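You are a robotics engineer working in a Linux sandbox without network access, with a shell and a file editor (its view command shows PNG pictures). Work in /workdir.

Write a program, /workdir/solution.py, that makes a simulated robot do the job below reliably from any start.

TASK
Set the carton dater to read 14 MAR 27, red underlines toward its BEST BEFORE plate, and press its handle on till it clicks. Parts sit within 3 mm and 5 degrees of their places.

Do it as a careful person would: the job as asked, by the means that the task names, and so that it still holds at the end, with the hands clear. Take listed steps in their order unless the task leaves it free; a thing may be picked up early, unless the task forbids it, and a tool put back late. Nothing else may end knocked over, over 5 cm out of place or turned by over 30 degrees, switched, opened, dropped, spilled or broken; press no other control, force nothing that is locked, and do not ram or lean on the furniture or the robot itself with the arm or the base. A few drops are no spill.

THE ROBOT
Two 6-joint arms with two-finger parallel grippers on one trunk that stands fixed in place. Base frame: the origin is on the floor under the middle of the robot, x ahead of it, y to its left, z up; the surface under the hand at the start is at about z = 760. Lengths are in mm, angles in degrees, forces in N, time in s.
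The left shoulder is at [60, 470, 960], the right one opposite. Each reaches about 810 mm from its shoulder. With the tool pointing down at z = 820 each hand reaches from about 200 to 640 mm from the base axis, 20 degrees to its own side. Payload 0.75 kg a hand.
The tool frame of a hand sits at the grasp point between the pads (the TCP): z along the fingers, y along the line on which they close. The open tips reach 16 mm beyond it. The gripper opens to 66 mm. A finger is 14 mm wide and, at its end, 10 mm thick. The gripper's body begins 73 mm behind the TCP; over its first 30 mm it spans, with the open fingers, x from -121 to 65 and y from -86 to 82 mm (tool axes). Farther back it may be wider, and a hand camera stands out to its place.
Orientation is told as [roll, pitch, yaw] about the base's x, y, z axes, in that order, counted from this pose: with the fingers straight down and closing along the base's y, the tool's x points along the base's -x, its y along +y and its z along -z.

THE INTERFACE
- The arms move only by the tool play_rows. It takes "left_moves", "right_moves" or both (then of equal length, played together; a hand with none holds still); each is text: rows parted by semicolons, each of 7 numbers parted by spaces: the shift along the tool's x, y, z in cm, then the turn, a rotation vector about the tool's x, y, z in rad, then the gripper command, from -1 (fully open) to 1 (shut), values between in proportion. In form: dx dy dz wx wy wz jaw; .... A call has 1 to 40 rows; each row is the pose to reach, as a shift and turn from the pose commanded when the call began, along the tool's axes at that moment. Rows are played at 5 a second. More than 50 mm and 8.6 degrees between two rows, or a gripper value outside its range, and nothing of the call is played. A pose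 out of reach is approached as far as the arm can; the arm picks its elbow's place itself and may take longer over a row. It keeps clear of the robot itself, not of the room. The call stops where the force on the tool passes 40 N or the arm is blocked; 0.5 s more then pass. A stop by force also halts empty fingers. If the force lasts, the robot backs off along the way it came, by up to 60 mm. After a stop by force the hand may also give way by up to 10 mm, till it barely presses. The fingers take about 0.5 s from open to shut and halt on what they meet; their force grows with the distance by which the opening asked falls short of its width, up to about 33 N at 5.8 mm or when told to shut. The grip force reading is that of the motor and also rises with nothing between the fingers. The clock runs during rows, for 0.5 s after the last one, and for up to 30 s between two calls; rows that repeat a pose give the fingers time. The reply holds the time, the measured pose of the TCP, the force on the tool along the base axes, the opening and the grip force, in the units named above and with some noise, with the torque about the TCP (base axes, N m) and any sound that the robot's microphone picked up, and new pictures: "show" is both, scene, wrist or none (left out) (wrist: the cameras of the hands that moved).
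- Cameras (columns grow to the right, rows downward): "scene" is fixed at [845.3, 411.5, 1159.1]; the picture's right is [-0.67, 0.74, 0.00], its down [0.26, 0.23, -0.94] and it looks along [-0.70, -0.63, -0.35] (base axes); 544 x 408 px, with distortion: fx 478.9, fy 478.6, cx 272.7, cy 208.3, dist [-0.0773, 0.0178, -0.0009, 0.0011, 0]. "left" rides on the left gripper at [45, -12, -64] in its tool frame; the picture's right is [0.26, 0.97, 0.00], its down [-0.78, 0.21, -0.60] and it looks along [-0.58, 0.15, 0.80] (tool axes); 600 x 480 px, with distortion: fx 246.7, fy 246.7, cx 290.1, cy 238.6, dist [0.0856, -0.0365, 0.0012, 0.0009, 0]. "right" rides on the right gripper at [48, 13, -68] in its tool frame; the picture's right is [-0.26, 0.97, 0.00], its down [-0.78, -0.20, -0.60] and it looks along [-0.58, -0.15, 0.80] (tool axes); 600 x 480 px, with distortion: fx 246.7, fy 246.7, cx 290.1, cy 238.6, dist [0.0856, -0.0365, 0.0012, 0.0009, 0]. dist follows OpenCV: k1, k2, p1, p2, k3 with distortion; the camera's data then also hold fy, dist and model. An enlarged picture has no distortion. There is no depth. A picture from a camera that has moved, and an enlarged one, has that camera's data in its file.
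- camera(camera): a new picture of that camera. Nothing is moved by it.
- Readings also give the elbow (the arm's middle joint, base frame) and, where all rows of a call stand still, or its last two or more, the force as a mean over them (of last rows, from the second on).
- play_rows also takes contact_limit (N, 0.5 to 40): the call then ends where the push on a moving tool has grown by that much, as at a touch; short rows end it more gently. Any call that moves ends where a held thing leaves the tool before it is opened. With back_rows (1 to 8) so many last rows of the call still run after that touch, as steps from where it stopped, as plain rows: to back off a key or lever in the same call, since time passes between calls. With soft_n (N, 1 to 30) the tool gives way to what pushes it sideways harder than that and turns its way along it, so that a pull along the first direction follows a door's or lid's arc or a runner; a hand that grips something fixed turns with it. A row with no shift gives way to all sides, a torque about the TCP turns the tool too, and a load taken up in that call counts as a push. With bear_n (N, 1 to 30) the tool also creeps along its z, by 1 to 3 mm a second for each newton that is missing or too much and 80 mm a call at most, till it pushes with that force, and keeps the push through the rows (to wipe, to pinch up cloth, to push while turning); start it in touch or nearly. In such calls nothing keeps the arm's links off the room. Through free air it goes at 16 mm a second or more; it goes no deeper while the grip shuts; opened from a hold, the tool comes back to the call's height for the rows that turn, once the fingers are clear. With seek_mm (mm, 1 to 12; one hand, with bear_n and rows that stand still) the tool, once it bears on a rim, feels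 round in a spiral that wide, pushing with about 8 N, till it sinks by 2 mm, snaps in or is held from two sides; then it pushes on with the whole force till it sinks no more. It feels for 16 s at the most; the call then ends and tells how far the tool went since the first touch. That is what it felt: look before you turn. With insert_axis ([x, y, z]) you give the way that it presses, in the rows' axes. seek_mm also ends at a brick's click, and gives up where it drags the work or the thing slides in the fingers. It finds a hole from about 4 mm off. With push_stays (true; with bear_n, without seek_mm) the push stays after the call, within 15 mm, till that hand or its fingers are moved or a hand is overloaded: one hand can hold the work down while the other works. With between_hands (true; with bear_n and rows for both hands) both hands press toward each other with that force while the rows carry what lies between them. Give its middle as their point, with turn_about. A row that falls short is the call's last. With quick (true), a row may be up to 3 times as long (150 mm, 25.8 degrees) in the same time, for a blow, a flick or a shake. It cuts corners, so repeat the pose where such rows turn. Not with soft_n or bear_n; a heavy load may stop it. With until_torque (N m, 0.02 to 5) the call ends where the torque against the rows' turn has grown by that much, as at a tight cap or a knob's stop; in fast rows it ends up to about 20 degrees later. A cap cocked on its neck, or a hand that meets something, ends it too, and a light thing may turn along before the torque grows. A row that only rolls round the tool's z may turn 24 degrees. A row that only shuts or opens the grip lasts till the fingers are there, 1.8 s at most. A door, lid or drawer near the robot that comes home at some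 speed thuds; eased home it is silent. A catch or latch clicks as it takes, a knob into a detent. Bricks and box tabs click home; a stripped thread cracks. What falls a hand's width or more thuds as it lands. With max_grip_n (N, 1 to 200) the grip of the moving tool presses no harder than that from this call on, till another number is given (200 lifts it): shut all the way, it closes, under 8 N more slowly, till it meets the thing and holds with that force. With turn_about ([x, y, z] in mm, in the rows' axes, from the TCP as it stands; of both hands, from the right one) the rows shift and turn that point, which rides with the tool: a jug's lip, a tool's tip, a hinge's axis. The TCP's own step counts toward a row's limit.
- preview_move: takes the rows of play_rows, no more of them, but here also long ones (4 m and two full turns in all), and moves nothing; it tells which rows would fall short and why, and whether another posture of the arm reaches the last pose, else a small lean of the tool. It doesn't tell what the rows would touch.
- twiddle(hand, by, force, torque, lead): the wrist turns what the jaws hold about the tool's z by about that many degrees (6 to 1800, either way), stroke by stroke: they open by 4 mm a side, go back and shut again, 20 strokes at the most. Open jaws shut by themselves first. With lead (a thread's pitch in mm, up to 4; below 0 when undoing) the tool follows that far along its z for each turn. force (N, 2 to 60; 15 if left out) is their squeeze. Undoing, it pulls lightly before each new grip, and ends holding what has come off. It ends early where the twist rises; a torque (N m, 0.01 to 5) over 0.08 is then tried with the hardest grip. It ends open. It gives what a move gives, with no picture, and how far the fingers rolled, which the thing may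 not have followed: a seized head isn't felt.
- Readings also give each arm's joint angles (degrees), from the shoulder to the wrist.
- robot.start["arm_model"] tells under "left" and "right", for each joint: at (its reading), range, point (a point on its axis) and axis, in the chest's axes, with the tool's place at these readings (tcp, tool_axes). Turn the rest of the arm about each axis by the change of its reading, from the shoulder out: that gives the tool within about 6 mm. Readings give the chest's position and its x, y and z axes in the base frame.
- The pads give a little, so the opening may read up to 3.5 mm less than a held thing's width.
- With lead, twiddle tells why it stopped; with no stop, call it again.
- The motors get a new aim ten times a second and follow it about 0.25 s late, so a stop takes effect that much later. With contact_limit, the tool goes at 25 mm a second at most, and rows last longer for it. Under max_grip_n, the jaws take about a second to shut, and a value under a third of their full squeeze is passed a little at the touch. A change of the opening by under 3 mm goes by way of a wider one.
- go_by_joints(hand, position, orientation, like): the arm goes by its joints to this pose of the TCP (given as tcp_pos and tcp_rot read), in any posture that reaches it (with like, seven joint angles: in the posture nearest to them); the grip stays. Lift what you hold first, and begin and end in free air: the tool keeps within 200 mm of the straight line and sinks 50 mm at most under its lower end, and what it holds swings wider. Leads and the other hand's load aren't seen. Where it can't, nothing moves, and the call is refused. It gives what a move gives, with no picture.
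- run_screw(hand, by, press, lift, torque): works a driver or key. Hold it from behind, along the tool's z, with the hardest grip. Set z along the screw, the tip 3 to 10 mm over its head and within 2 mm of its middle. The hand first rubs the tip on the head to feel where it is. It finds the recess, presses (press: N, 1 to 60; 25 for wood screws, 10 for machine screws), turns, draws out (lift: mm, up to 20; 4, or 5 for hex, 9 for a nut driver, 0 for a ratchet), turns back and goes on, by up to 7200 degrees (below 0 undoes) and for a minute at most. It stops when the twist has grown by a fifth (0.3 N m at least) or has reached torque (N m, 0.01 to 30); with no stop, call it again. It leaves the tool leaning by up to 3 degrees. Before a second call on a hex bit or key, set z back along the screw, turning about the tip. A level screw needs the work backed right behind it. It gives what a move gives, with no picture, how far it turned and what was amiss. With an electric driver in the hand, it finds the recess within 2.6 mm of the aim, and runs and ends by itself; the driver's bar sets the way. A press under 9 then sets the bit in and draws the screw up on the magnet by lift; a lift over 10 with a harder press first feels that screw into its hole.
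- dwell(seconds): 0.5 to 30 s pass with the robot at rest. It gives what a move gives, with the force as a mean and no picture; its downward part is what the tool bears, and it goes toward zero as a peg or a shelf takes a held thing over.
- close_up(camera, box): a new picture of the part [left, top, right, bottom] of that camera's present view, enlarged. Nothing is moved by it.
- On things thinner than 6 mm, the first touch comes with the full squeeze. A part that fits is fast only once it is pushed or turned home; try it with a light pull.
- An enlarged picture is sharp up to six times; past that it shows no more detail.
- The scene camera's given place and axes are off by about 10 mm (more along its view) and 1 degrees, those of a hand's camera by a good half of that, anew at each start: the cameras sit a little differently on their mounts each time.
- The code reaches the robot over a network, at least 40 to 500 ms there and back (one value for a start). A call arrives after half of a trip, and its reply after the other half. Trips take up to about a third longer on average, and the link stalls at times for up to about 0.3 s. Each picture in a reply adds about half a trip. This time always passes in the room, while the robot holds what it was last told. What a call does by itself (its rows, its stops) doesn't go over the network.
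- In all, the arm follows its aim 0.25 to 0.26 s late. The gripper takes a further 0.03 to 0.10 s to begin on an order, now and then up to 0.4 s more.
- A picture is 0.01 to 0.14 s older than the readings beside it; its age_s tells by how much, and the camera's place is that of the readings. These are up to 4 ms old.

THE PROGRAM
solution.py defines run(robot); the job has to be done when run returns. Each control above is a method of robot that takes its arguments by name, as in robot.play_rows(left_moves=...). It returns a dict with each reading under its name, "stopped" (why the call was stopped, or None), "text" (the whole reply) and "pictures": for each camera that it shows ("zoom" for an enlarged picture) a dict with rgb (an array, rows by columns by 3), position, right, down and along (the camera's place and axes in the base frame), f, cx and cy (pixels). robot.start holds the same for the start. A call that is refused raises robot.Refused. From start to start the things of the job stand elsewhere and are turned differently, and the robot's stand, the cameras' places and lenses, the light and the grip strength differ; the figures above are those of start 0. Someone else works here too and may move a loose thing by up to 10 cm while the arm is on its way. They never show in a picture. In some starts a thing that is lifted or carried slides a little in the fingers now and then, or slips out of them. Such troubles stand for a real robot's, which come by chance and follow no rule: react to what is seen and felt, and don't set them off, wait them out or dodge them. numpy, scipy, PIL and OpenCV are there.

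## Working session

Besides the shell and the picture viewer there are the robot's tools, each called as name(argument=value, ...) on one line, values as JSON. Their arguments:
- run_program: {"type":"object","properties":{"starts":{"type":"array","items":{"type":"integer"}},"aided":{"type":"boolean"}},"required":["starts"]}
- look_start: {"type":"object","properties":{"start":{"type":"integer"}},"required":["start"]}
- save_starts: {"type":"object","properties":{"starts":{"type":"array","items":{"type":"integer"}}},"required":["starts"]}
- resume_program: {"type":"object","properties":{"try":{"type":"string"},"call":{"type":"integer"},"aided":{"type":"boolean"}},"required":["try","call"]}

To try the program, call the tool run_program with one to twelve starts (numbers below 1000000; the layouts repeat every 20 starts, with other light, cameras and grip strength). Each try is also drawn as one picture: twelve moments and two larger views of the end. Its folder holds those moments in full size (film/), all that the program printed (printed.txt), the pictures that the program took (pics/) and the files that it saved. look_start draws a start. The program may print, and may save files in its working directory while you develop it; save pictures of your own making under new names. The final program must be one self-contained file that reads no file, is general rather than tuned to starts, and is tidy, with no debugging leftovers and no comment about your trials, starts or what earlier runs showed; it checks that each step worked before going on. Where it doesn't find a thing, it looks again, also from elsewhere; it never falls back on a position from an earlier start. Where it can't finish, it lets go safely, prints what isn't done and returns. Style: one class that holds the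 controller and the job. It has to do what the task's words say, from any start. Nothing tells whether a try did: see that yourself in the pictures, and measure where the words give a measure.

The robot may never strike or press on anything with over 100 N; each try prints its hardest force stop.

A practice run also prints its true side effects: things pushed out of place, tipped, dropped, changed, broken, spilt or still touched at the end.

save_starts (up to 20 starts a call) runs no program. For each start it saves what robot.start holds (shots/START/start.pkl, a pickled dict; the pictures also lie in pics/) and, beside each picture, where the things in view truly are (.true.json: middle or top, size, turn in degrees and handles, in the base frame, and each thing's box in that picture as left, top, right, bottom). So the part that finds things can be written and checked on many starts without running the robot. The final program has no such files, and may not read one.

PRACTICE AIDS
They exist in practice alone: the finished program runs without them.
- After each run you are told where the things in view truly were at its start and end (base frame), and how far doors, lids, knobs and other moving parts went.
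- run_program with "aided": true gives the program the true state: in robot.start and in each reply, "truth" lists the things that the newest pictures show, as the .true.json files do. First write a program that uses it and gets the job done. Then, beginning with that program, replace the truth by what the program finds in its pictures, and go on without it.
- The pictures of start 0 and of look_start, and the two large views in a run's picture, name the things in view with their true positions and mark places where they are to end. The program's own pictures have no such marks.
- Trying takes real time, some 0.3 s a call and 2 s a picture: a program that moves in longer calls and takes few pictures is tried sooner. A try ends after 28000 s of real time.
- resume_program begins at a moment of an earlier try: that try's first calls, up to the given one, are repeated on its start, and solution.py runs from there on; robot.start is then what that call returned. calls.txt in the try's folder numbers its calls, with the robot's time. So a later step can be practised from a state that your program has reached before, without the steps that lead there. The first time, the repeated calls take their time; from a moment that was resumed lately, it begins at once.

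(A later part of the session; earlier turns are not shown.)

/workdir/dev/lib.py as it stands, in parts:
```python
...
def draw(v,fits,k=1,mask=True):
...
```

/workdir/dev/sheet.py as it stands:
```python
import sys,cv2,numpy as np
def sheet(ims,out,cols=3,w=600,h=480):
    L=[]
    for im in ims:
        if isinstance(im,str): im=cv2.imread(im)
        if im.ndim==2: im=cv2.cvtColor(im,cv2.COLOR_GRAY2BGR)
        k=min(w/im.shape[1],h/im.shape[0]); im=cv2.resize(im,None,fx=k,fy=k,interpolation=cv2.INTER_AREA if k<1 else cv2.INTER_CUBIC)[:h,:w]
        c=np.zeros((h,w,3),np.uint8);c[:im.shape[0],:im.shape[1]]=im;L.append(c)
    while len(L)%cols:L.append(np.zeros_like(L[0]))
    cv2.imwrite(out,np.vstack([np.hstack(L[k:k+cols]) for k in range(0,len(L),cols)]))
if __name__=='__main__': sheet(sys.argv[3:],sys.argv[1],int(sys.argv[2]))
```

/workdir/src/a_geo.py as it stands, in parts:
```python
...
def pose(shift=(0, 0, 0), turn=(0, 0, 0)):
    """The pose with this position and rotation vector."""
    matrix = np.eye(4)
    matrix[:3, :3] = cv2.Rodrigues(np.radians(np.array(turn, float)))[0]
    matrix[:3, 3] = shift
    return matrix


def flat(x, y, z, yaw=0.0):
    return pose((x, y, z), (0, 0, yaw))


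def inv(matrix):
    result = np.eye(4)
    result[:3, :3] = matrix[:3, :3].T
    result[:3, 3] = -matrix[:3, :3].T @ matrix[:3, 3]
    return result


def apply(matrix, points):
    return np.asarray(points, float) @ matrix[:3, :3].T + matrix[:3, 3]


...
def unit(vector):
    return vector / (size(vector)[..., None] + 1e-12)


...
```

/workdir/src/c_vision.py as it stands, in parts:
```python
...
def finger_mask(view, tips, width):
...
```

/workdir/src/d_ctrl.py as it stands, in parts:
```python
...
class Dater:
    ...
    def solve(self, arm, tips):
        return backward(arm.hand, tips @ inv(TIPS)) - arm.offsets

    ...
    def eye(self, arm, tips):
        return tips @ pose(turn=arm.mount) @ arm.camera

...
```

```bash
cd /workdir; cat runs/009_start1/printed.txt | cut -c1-260 | head -170
```

```text
0.0 >> calibrate []
   mv 5.3 l 3 d [-11.13 -48.53  21.56] err [ 0.69 -0.2  -1.87] dq [-0.09  0.55 -0.2   0.17  0.19 -0.31] 
   mv 8.7 l 7 d [109.31 -89.8  -18.13] err [-0.94  0.93  1.28] dq [ 0.2  -0.57  0.6  -0.34 -0.4   0.22] 
   mv 12.1 l 7 d [-109.06 -120.93    8.72] err [-1.55  0.66  1.09] dq [-0.13 -0.38  0.35  0.05 -0.06 -0.03] 
   mv 19.4 l 10 d [  6.38 257.61 -51.11] err [0.11 1.   2.55] dq [ 0.21 -0.58  0.09 -0.03 -0.08  0.31] 
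   mv 21.5 r 3 d [-10.74  50.04  21.29] err [-1.08 -0.28 -1.38] dq [ 0.14  0.11  0.16 -0.13  0.14  0.15] 
   mv 24.9 r 7 d [111.08  90.28 -18.62] err [-0.54 -0.61  0.99] dq [-0.06 -0.34  0.32  0.06 -0.19  0.04] 
   mv 28.2 r 7 d [-109.46  120.61    9.01] err [ 0.44 -0.5   0.3 ] dq [-0.04  0.02 -0.08 -0.08  0.12 -0.24] 
   mv 42.9 r 11 d [-27.76 154.08 -72.33] err [-0.82  1.16  1.89] dq [ 0.02 -0.17 -0.    0.32 -0.17 -0.17] 
   mv 48.0 r 7 d [  57.39 -162.49   35.01] err [ 0.49 -0.01  4.28] dq [-0.09 -0.44 -0.16  0.1   0.07 -0.16] 
   mv 57.4 r 25 d [ 13.07  37.59 -86.28] err [-0.46  1.06  0.02] dq [ 0.08  0.11 -0.19  0.09  0.1  -0.08] 
   mv 63.8 r 12 d [ 15.45 -25.68  49.04] err [-0.26 -0.48  0.42] dq [ 0.01 -0.18  0.21 -0.06 -0.1   0.06] 
   mv 71.3 r 14 d [-14.55  -1.17 -49.93] err [-0.64 -0.1  -2.12] dq [ 0.1   0.22  0.07 -0.12 -0.03  0.31] 
   mv 78.5 r 14 d [-27.63   4.77  51.52] err [1.32 0.48 0.37] dq [-0.07  0.11 -0.25 -0.05 -0.02 -0.14] 
   mv 86.0 r 13 d [  6.5    9.88 -50.15] err [ 0.06  0.21 -0.22] dq [-0.02 -0.05  0.14  0.06 -0.23 -0.03] 
   mv 96.1 r 22 d [ -16.71 -275.5    66.36] err [0.21 0.17 1.78] dq [ 0.09 -0.29 -0.06 -0.11  0.02  0.23] 
   mv 100.6 l 15 d [  -8.09 -399.01  -20.85] err [-0.85  0.23  2.86] dq [-0.03 -0.34  0.05 -0.11  0.14 -0.1 ] 
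   mv 107.3 l 7 d [-17.06 166.46  24.95] err [-0.28 -0.11 -0.53] dq [-0.08 -0.01  0.12  0.08 -0.13 -0.18] 
   mv 117.0 l 26 d [  5.93 -34.43 -79.33] err [-1.43 -0.07 -3.72] dq [-0.14  0.42  0.1  -0.03 -0.08 -0.1 ] 
   mv 124.1 l 12 d [-11.88   8.22  53.66] err [ 0.36 -1.19  0.3 ] dq [-0.09  0.22 -0.38  0.07  0.18 -0.01] 
   mv 131.9 l 14 d [ 22.1   10.83 -49.77] err [ 0.02 -0.68 -1.35] dq [-0.08  0.15  0.04  0.07 -0.26 -0.21] 
   mv 139.6 l 14 d [16.7   7.29 51.14] err [ 1.7  -0.45  0.66] dq [ 0.1   0.16 -0.38  0.06  0.1   0.13] 
   mv 146.9 l 13 d [ -7.73 -22.03 -50.75] err [-0.17  0.24 -0.71] dq [-0.04  0.12 -0.05  0.1   0.11 -0.25] 
left offsets [-0.62  0.32 -0.43  1.27 -0.68 -4.52] mount [-0.48 -0.38 -0.14] cam [ 42.64  -6.13 -83.97] bal [0.98 0.99 1.03]
right offsets [-0.26  0.93 -1.83 -1.13  1.9  -0.61] mount [ 0.23 -0.07 -0.01] cam [ 45.38  13.58 -83.97] bal [1.02 1.01 0.97]
   left case [ 0.14  0.01 -0.21 -0.6   0.1  -0.04]
   right frame [ 2.74  1.34 -0.03 -0.98 -0.33 -0.27]
   right frame [-0.42  0.47  0.41 -2.33 -0.73 -0.44]
   right case [-0.41 -0.12  0.63  0.57  0.45  0.23]
   right case [-0.59  1.25  2.65 -1.52  1.21 -0.31]
   right frame [-0.62 -0.18 -2.3   0.9  -1.87  0.  ]
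   right frame [ 0.18  0.16 -1.18 -1.94  0.8   0.09]
   right frame [-0.15 -0.46  0.9  -3.9  -0.05  0.  ]
   right frame [ 0.72 -0.38 -1.6   0.84 -1.19 -0.04]
   right frame [-0.85 -0.15  0.57  2.67  0.02  0.2 ]
   right frame [0.24 0.02 0.46 2.58 0.06 0.06]
   left frame [-1.08  0.33 -0.1   0.22 -0.34 -0.06]
   left case [ 0.06 -0.14  0.22 -0.2   0.23  0.  ]
   left case [-0.09 -0.16 -0.39 -0.1  -0.22  0.  ]
   left case [-1.95  0.9   3.92  1.   -0.35  0.13]
   left case [ 0.61 -0.34 -0.13 -0.19  0.28  0.01]
   left case [ 0.48 -0.09 -0.39  0.06  0.32 -0.02]
   left case [ 0.33 -0.44 -0.39  0.28  0.15  0.02]
{'case': (array([333.31, 116.33, 774.  ]), np.float64(89.9)), 'frame': (array([ 374.08, -108.35,  778.  ]), np.float64(30.6)), 'handle': (array([ 366.3 , -410.58,  827.28]), np.float64(163.8))}
{'stopped': None, 'text': '0.97 times; it has an f, cx and cy of its own', '0.97 times; it has an f, cx and cy of its own': ''}
{'position': array([385.8, 127.1, 972.3]), 'right': array([ 0.25, -0.97, -0.01]), 'down': array([-0.76, -0.2 ,  0.61]), 'along': array([-0.6 , -0.15, -0.79]), 'f': 238.6, 'cx': 286.2, 'cy': 239.8, 'age_s': 0.054}
   mv 157.2 l 25 d [-14.81  22.99  30.61] err [ 0.02 -0.4   2.25] dq [-0.01 -0.26 -0.06 -0.04  0.05  0.27] 
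1 0.9886144995689392 [302.08  95.65 796.  ]
7 0.9845617413520813 [302.05 180.01 796.  ]
2 0.9836544394493103 [364.32 137.65 796.  ]
4 0.9815007448196411 [364.33  53.01 796.  ]
MAY 0.9768222570419312 [302.09 137.84 796.  ]
9 0.9765084981918335 [364.3   95.33 796.  ]
MAR 0.954196572303772 [364.29 179.82 796.  ]
3 0.8673622608184814 [302.04  53.35 796.  ]
   mv 164.2 l 10 d [ 36.33 -80.32 -91.37] err [ 1.05 -0.11  1.36] dq [ 0.09  0.01 -0.29 -0.    0.24  0.1 ] 
  pic 22 track 4 score 0.92 n 255 moved [ 0.01 -0.15  0.06  0.07 -0.06 -0.55] at [365.17  55.   796.06] -90.3
   mv 166.8 l 3 d [ -0.21   2.1  -30.3 ] err [ 0.27 -1.96  1.45] dq [-0.12  0.14 -0.57  0.05  0.33 -0.1 ] 
  pic 23 track 4 score 0.96 n 266 moved [ 0.19  0.2  -0.18  0.08 -0.05  0.  ] at [365.37  55.31 795.87] -90.3
   mv 169.1 l 1 d [-0.07  2.27 -3.64] err [ 0.79 -1.6   2.14] dq [-0.06 -0.02 -0.41  0.06  0.19 -0.12] 
   mv 170.8 l 1 d [-0.79  1.6  -2.14] err [-0.3   1.06 -1.69] dq [ 0.12  0.03  0.3  -0.21 -0.22  0.27] 
   mv 172.5 l 1 d [ 0.3  -1.06 -0.02] err [-0.02  0.38  0.3 ] dq [ 0.06 -0.05  0.04 -0.1   0.07  0.16] 
   mv 174.4 l 2 d [  0.01  -0.38 -12.59] err [0.4  0.22 0.5 ] dq [ 0.07 -0.06  0.   -0.06  0.03  0.19] 
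width 24.7 33.1 [-0.87  0.74 -0.2  -0.18 -0.21  0.  ]
   mv 178.9 l 6 d [-0.  0. 40.] err [-1.72  1.22 -4.14] dq [-0.02  0.13  0.6  -0.13 -0.47 -0.07] ('F', [0.5, -1.1, -0.5])
  pic 24 track 4 score 0.93 n 207 moved [ 1.55  1.24  0.68  0.53 -2.24  0.07] at [364.8   56.39 832.58] -90.1
hold [-0.95 -0.13  0.06 -0.37  1.97 -0.17]
   mv 182.2 l 6 d [ 0.59 -0.56 67.57] err [-0.62  1.8  -4.13] dq [ 0.02  0.07  0.68  0.1  -0.43 -0.2 ] 
  pic 25 track 4 score 0.92 n 213 moved [ 0.09 -0.   -0.19  0.34 -0.07  0.04] at [365.24  56.63 895.82] -89.8
hold [-1.03 -0.12  0.25 -0.72  2.04 -0.21]
   mv 188.1 l 19 d [-84.75 242.89 -95.87] err [ 0.98  0.37 -0.46] dq [ 0.14  0.19 -0.15  0.1   0.03  0.01] 
  pic 26 track 4 score 0.92 n 214 moved [ 0.02  0.   -0.13  0.13  0.11 -0.04] at [281.16 300.2  799.05] -90.0
hold [-1.05 -0.12  0.37 -0.85  1.93 -0.18]
   mv 193.4 l 15 d [ -1.25 -58.98  -0.16] err [-0.67  0.49 -1.42] dq [-0.05  0.25  0.01  0.04  0.   -0.21] 
   mv 195.7 l 4 d [  0.67  -0.49 -10.58] err [ 0.64 -0.43  3.33] dq [ 0.09 -0.63  0.06 -0.14  0.2   0.21] ('F', [-1.8, 2.0, 11.0])
top at [280.61 239.63 790.34]
   mv 199.6 l 4 d [ 0. -0. 25.] err [ 0.09 -0.44  0.93] dq [ 0.05 -0.12 -0.08 -0.19  0.13  0.11] 
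  pic 27 track 4 score 0.91 n 252 moved [-2.17 -0.92 -0.23  0.05 -0.05 -0.32] at [280.51 240.74 790.22] -90.6
   mv 203.6 l 10 d [ 82.97 -59.61  24.26] err [1.29 0.4  2.81] dq [ 0.07 -0.48  0.17  0.2  -0.18 -0.01] 
  pic 28 track MAR score 0.94 n 282 moved [-0.25  0.02  0.05  0.07  0.02 -0.3 ] at [364.31 180.56 796.05] -90.4
   mv 206.3 l 3 d [ -1.26   0.34 -31.76] err [-0.68  0.9  -0.67] dq [ 0.02 -0.12  0.37  0.01 -0.31  0.03] 
  pic 29 track MAR score 0.96 n 286 moved [ 0.04 -0.09 -0.15  0.07  0.06  0.11] at [364.23 180.52 795.91] -90.3
   mv 208.5 l 1 d [ 0.6  -0.94 -0.01] err [ 0.23 -0.15  0.4 ] dq [ 0.02 -0.04 -0.03 -0.05  0.02  0.21] 
   mv 210.4 l 2 d [ -0.24   0.16 -15.86] err [-0.73  0.05 -1.31] dq [ 0.02  0.06  0.22 -0.21 -0.31  0.43] 
   mv 212.1 l 1 d [ 0.73 -0.05  1.31] err [ 0.58 -0.72  0.8 ] dq [ 0.02  0.05 -0.29 -0.1   0.27  0.35] 
   mv 213.7 l 1 d [-0.58  0.72  0.01] err [0.26 0.17 0.  ] dq [-0.03  0.02 -0.04  0.17  0.04 -0.18] 
width 24.9 33.3 [-0.31  0.07 -0.19  0.11 -0.09  0.1 ]
   mv 218.2 l 6 d [ 0. -0. 40.] err [-0.29  0.42 -0.85] dq [-0.03  0.1   0.04  0.11  0.01 -0.1 ] ('F', [-0.6, 1.0, -0.3])
  pic 30 track MAR score 0.99 n 246 moved [ 1.13  0.51  0.29  0.56 -0.62 -0.27] at [364.32 180.4  835.18] -90.4
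hold [-0.95 -0.13  0.73 -0.82  0.79  0.21]
   mv 221.3 l 5 d [-0.05 -0.28 63.94] err [-0.24  0.29 -1.24] dq [-0.05  0.14  0.05  0.13 -0.03 -0.15] 
  pic 31 track MAR score 1.00 n 254 moved [ 0.02 -0.01 -0.05  0.25  0.09 -0.05] at [364.28 180.54 897.66] -90.4
hold [-0.97 -0.12  0.78 -1.07  0.7   0.26]
   mv 225.9 l 13 d [-83.99 119.19 -98.76] err [ 1.25 -0.48  0.23] dq [ 0.05  0.28 -0.51  0.07  0.52  0.16] 
  pic 32 track MAR score 0.98 n 251 moved [ 0.02 -0.01 -0.07  0.11 -0.03  0.02] at [281.54 299.76 799.04] -90.6
hold [-0.99 -0.11  0.85 -1.18  0.73  0.23]
   mv 228.2 l 1 d [-1.56  1.59 -0.38] err [-0.28  0.45 -0.56] dq [ 0.06  0.01  0.16 -0.05 -0.21  0.08] 
   mv 230.7 l 5 d [  0.28  -0.45 -11.44] err [-0.01 -0.19  3.09] dq [-0.01 -0.69  0.1  -0.05  0.33  0.24] ('F', [-1.7, 1.9, 6.3])
top at [279.96 299.84 790.09]
   mv 234.5 l 4 d [ 0.  0. 25.] err [ 0.92 -0.49  1.06] dq [ 0.14 -0.12 -0.14 -0.21  0.1   0.43] 
  pic 33 track MAR score 0.45 n 136 moved [-0.8   0.31  0.96 -0.06 -0.01  0.36] at [279.86 300.04 791.24] -90.1
   mv 241.8 l 18 d [10.42 18.69  4.37] err [-0.93  1.01 -1.04] dq [ 0.1   0.11  0.15  0.04 -0.03  0.24] 
  pic 34 track MAR score 0.44 n 131 moved [-0.63  0.71 -0.05  0.02  0.02 -0.34] at [280.57 300.67 791.19] -90.5
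   mv 251.3 l 32 d [-29.05  -9.04   1.04] err [-0.39  0.49  0.58] dq [ 0.24 -0.21  0.02 -0.77  0.22  0.93] 
  pic 35 track MAR score 0.98 n 290 moved [-0.35  0.15 -1.17  0.37 -0.07 -0.63] at [280.   300.39 790.07] -90.7
   mv 259.9 l 28 d [  8.42 -30.46  -0.58] err [ 0.16  0.27 -1.32] dq [ 0.    0.34 -0.08  0.11 -0.01 -0.32] 
  pic 36 track MAR score 0.99 n 296 moved [-0.2  -0.69 -1.39  0.16 -0.03 -0.45] at [279.16 300.24 789.85] -90.6
   mv 267.8 l 25 d [ 70.96  98.7  149.55] err [-0.62 -0.11  0.35] dq [-0.1  -0.3   0.23  0.06 -0.18 -0.24] 
   mv 270.3 r 5 d [ 15.44 -45.56 -32.82] err [ 0.14 -0.41 -1.72] dq [-0.    0.44 -0.13 -0.12  0.11  0.1 ] 
handle 0.6818181818181818 [ 389.58 -418.24  830.46] 162.54401769549654
   mv 276.6 r 18 d [ 45.78   9.03 -35.1 ] err [1.04 0.39 0.66] dq [-0.03  0.04 -0.2   0.11  0.04 -0.07] 
   mv 287.2 r 36 d [-28.3   -1.8   -0.66] err [-0.74 -0.16  0.93] dq [-0.03 -0.29  0.16  0.03  0.03  0.05] 
handle 0.642023346303502 [ 389.25 -415.57  839.96] 162.83973568540037
   mv 300.1 r 46 d [26.65 11.86 28.57] err [-0.9  -0.65 -1.21] dq [-0.17  0.15  0.06  0.15  0.14 -0.27] 
   mv 312.1 r 34 d [-12.66  -7.76 -64.23] err [ 0.97 -0.98  0.4 ] dq [-0.18  0.   -0.1  -0.02 -0.03 -0.08] 
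   mv 315.0 r 4 d [ -0.97   0.98 -30.4 ] err [1.73 0.52 1.5 ] dq [ 0.06 -0.11 -0.23 -0.05  0.03  0.11] 
   mv 316.7 r 1 d [-1.73 -0.52 -1.5 ] err [0.87 0.44 0.39] dq [ 0.01  0.01 -0.13  0.08 -0.01 -0.14] 
   mv 318.3 r 1 d [-0.87 -0.45  0.01] err [ 0.   -0.1   0.02] dq [-0.01  0.01 -0.02 -0.01  0.03  0.08] 
width 19.2
   mv 322.7 r 6 d [ 0.  0. 40.] err [ 0.15  0.22 -1.93] dq [ 0.    0.41 -0.11  0.05 -0.03 -0.01] ('F', [1.8, 0.3, -0.5])
   mv 327.5 r 16 d [-18.15 312.27  27.47] err [1.02 0.49 2.63] dq [-0.05 -0.06 -0.43 -0.02  0.35  0.19] 
  pic 43 track frame score 0.95 n 79 moved [-0.3  -0.76  0.56  0.    0.04  0.05] at [ 374.2  -109.16  778.56] 30.7
  pic 43 track handle score 0.77 n 70 moved [ 0.11 -0.75 -3.17  0.13  2.7  -0.06] at [ 371.52 -102.07  904.83] -149.7
   mv 330.8 r 4 d [ -1.02  -0.49 -48.63] err [ 0.49 -0.26  6.76] dq [-0.03 -0.8   0.   -0.08  0.38  0.2 ] 
  pic 45 track frame score 0.87 n 59 moved [ 0.84  1.14  0.37 -0.    0.03 -0.43] at [ 374.21 -106.93  778.37] 30.2
  pic 45 track handle score 0.70 n 61 moved [-0.81 -0.83  3.16 -0.2   1.83 -0.18] at [ 371.83 -102.09  869.67] -149.7
   mv 334.3 r 5 d [ -0.49   0.26 -12.76] err [ 0.39  1.8  11.28] dq [ 0.12 -1.27 -0.12 -0.05  0.43  0.23] ('F', [-2.9, -3.4, 15.3])
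h 8 [ 0.24  1.63 19.28] ['clock: 334.3', "right joints allow a turn about the tool's z of: [150.0, -190.0]"]
   mv 337.0 r 6 d [ -0.39  -1.8  -15.28] err [ 0.83  2.31 14.84] dq [ 0.08 -1.69 -0.12  0.04  0.5   0.23] ('F', [-3.7, -5.0, 17.0])
h 4 [ 0.64  2.07 18.83] ['clock: 337.0', "right joints allow a turn about the tool's z of: [150.0, -190.0]"]
   mv 340.1 r 8 d [ -0.83  -2.31 -18.84] err [ 1.91  2.16 18.1 ] dq [ 0.02 -2.06 -0.16 -0.06  0.62  0.1 ] ('F', [-6.8, -8.2, 15.9])
h 0 [ 1.65  1.88 18.1 ] ['clock: 340.1', "right joints allow a turn about the tool's z of: [150.0, -190.0]"]
   mv 343.4 r 9 d [ -1.91  -2.16 -23.1 ] err [ 2.49  2.37 22.26] dq [-0.   -2.61 -0.06 -0.11  0.66  0.19] ('F', [-6.3, -6.6, 22.3])
h -5 [ 2.17  2.03 17.25] ['clock: 343.4', "right joints allow a turn about the tool's z of: [150.0, -190.0]"]
   mv 347.1 r 11 d [ -2.49  -2.37 -27.26] err [ 3.21  3.2  26.4 ] dq [ 0.03 -3.13 -0.01 -0.18  0.63  0.13] ('F', [-6.4, -8.0, 24.8])
h -10 [ 2.79  2.77 16.39] ['clock: 347.1', "right joints allow a turn about the tool's z of: [150.0, -190.0]"]
Traceback (most recent call last):
  File "solution.py", line 925, in run
    _run(robot)
    ~~~~^^^^^^^
  File "solution.py", line 861, in run
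    d.move(R, raised(goal, h) @ inv(R.hold), step=4, free=False); print('h', h, (d.tips(R) @ R.hold)[:3, 3] - goal[:3, 3], [l for l in d.reply['text'].split('\n') if not l.startswith(('left', 'right_', 'chest'))])
    ~~~~~~^^^^^^^^^^^^^^^^^^^^^^^^^^^^^^^^^^^^^^^^^^^^^^^^^^^^^^
  File "solution.py", line 607, in move
    self.follow(arm, self.line(arm, self.tips(arm), goal, step), free)
    ~~~~~~~~~~~^^^^^^^^^^^^^^^^^^^^^^^^^^^^^^^^^^^^^^^^^^^^^^^^^^^^^^^
  File "solution.py", line 877, in f
    follow(self, arm, path, free)
    ~~~~~~^^^^^^^^^^^^^^^^^^^^^^^
  File "solution.py", line 587, in follow
    self.play(arm, commands + commands[-1:] * 2 + [self.aim(arm, path[-1])])
    ~~~~~~~~~^^^^^^^^^^^^^^^^^^^^^^^^^^^^^^^^^^^^^^^^^^^^^^^^^^^^^^^^^^^^^^^
  File "solution.py", line 579, in play
    raise RuntimeError(f"the {arm.hand} arm was stopped: {reason}")
RuntimeError: the right arm was stopped: stopped in row 13 (right hand): the force on the tool passed its limit at 40 N (the readings are from after the stop); the commanded pose is now the measured one
```

```bash
cd /workdir/dev; cat >> lib.py <<'E'
def load(run):
    d=glob.glob(f'/workdir/runs/{run}*')[0];D=SimpleNamespace(**pickle.load(open(d+'/dbg.pkl','rb')));D.dir=d
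    files=sorted(glob.glob(d+'/pics/*zoom.json'));meta=[json.load(open(f)) for f in files];D.V={};k=0;last=None
    for w in D.views:
        if w['n'] not in D.V:
            while not(abs(meta[k]['f']-w['focal'])<.06 and abs(meta[k]['cx']-w['centre'][0])<.06 and abs(meta[k]['cy']-w['centre'][1])<.06):k+=1
            w['file']=files[k][:-4]+'png';k+=1
        else: w['file']=D.V[w['n']]['file']
        D.V[w['n']]=w
    return D
def getview(D,n):
    w=D.V[n];v=SimpleNamespace(**w);v.image=(cv2.imread(w['file'])[...,::-1]*w['balance']).astype(np.float32);v.mask=finger_mask(v,v.tips,v.width);return v
def show(D,ns,out='a.png',cols=3,k=1,fits=True,mask=False):
    L=[]
    for n in ns:
        im=draw(getview(D,n),[f for m,_,f in D.fits if m==n] if fits else [],k,mask);cv2.putText(im,str(n),(5,22),0,.8,(0,255,255),2);L.append(im)
    sheet(L,out,cols,int(600*k),int(480*k))
E
python - <<'E'
from lib import *
D=load('009_start1');print(len(D.V));show(D,[23,24,26,27,30,33,34,35,36],fits=False);show(D,range(37,46),'b.png')
E
```

```text
45
```

View /workdir/dev/a.png

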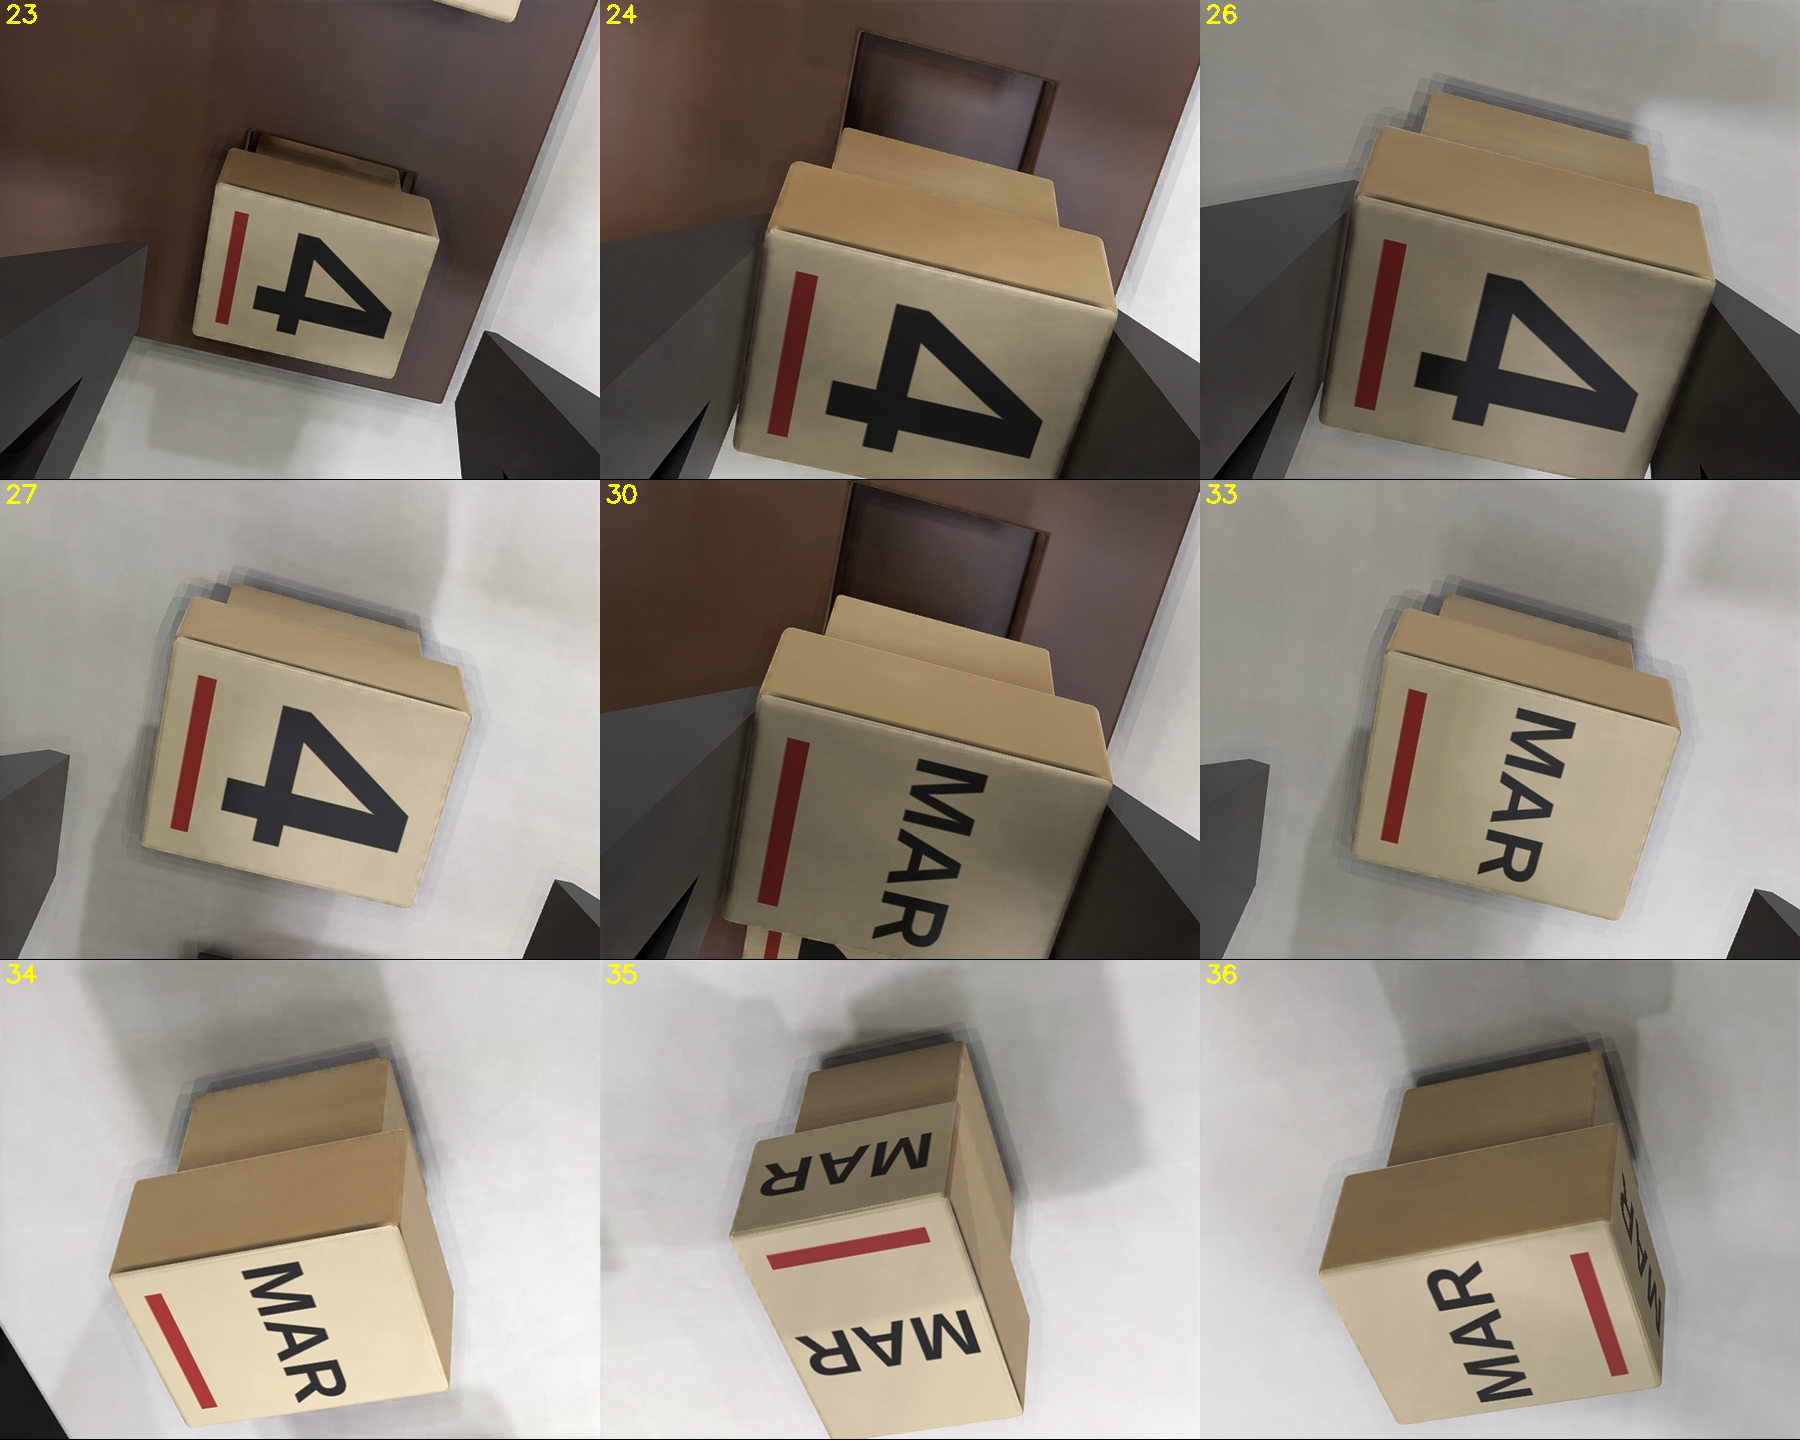

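View /workdir/dev/b.png

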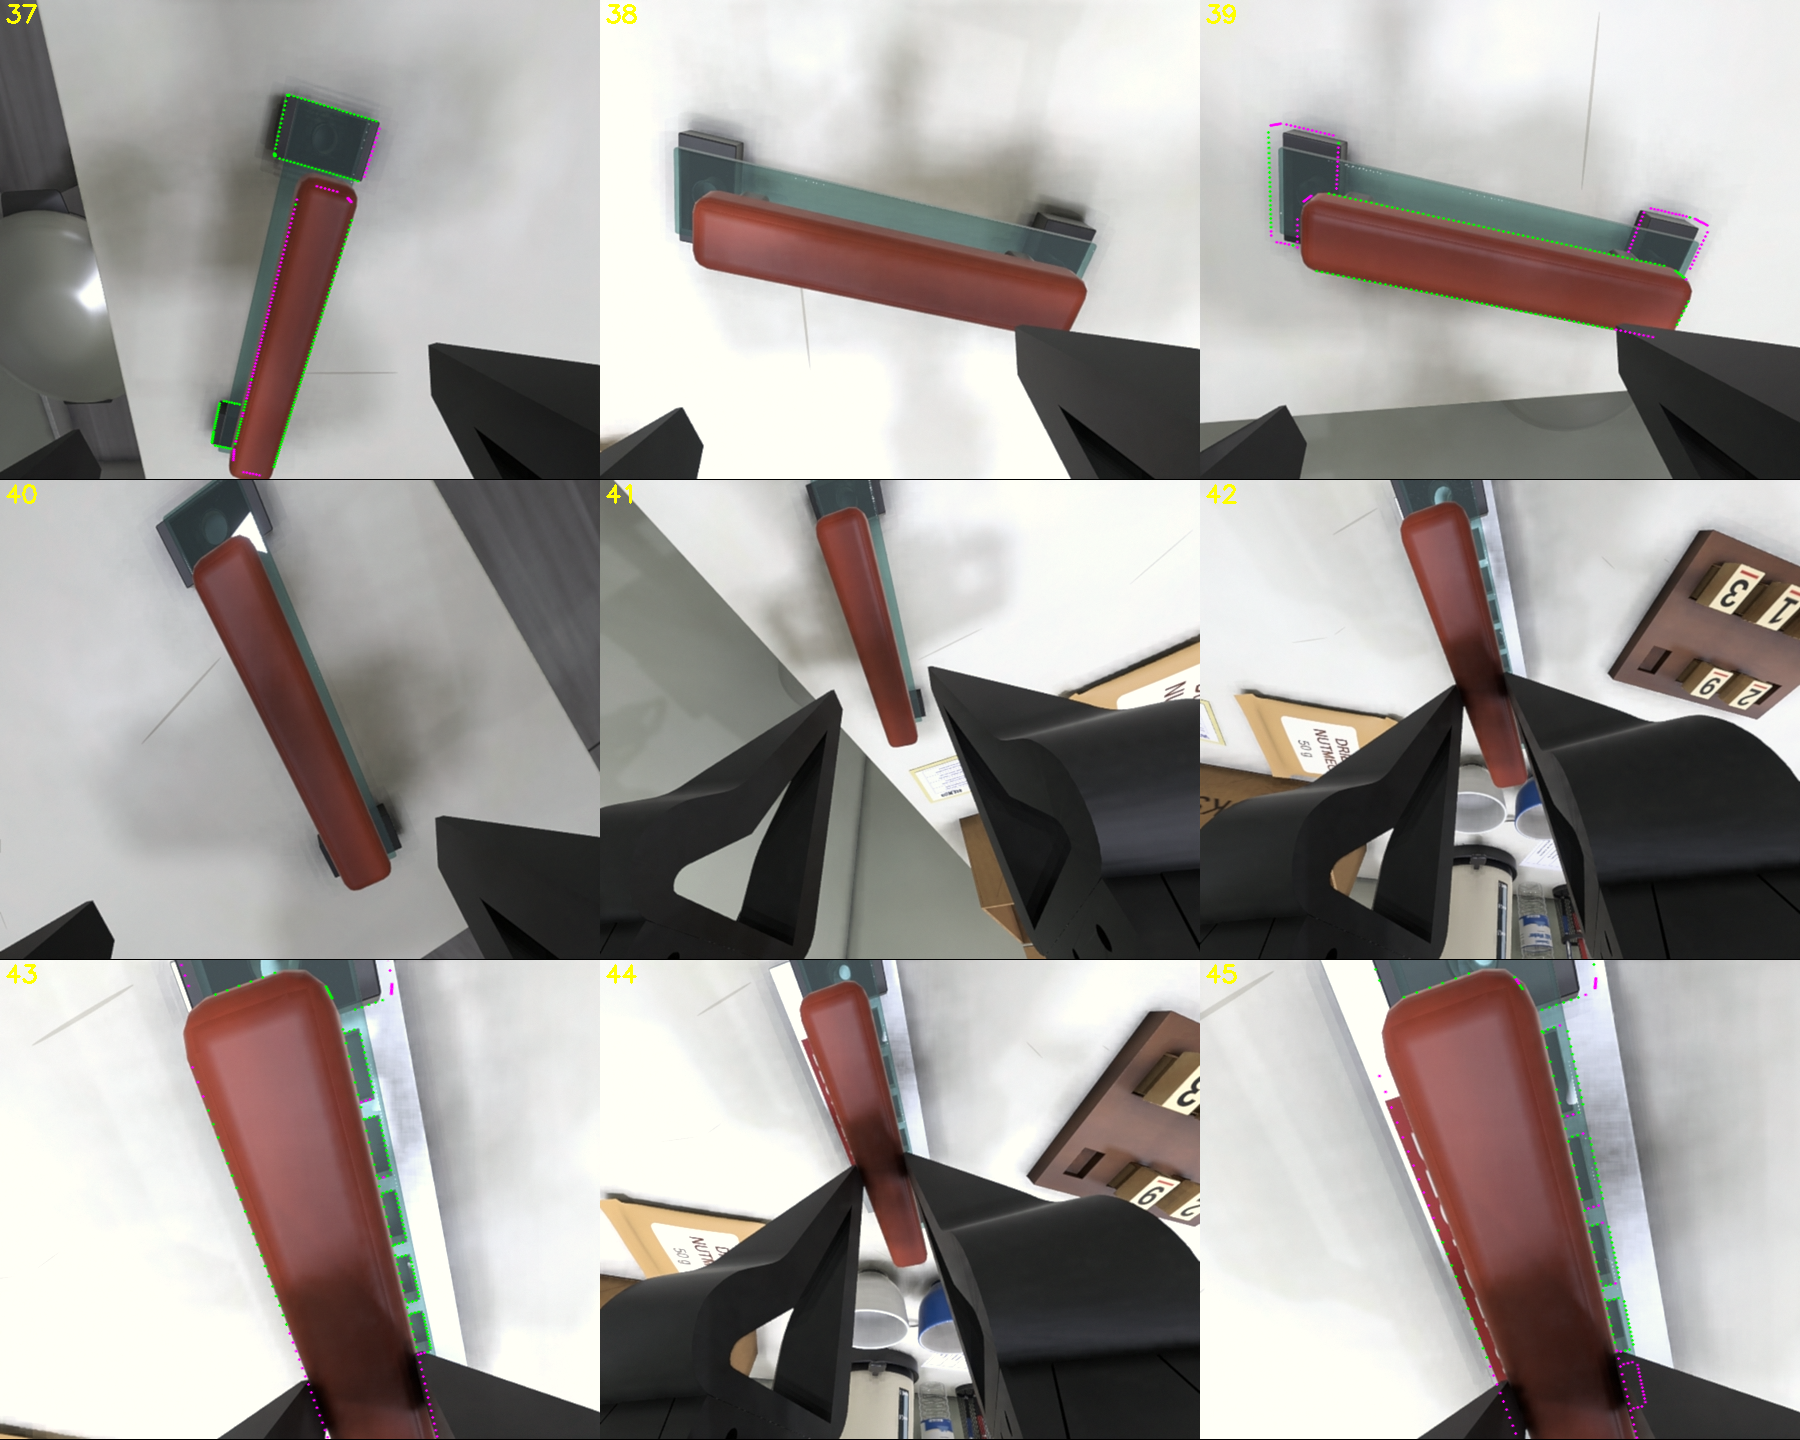

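```bash
cd /workdir/dev; cat > tri.py <<'E'
from lib import *
D=load('009_start1')
H=flat(389.5,-417,760,162.7)
def tri(*obs):
    A=np.zeros((3,3));b=np.zeros(3)
    for n,u,w in obs:
        v=SimpleNamespace(**D.V[n]);d=unit(v.pose[:3,:3]@np.r_[(np.array([u,w])-v.centre)/v.focal,1]);M=np.eye(3)-np.outer(d,d);A+=M;b+=M@v.pose[:3,3]
    return apply(inv(H),np.linalg.solve(A,b))
L=[]
for n in(37,38,39,40):
    v=getview(D,n);im=((v.image/255).clip(0,1)**.55*255).astype(np.uint8)[...,::-1].copy();L.append(im)
    print(n,apply(inv(H),v.pose[:3,3]))
sheet([L[1][100:300,40:240],L[1][180:380,350:550],L[2][100:300,40:240],L[0][70:230,240:410],L[3][0:160,130:310],L[0][370:480,180:310]],'a.png',3,660,660)
E
python tri.py
```

```text
37 [ 73.64  27.36 251.05]
38 [-21.29  42.91 216.36]
39 [ 20.59 -39.6  216.24]
40 [-49.53  12.45 243.6 ]
```

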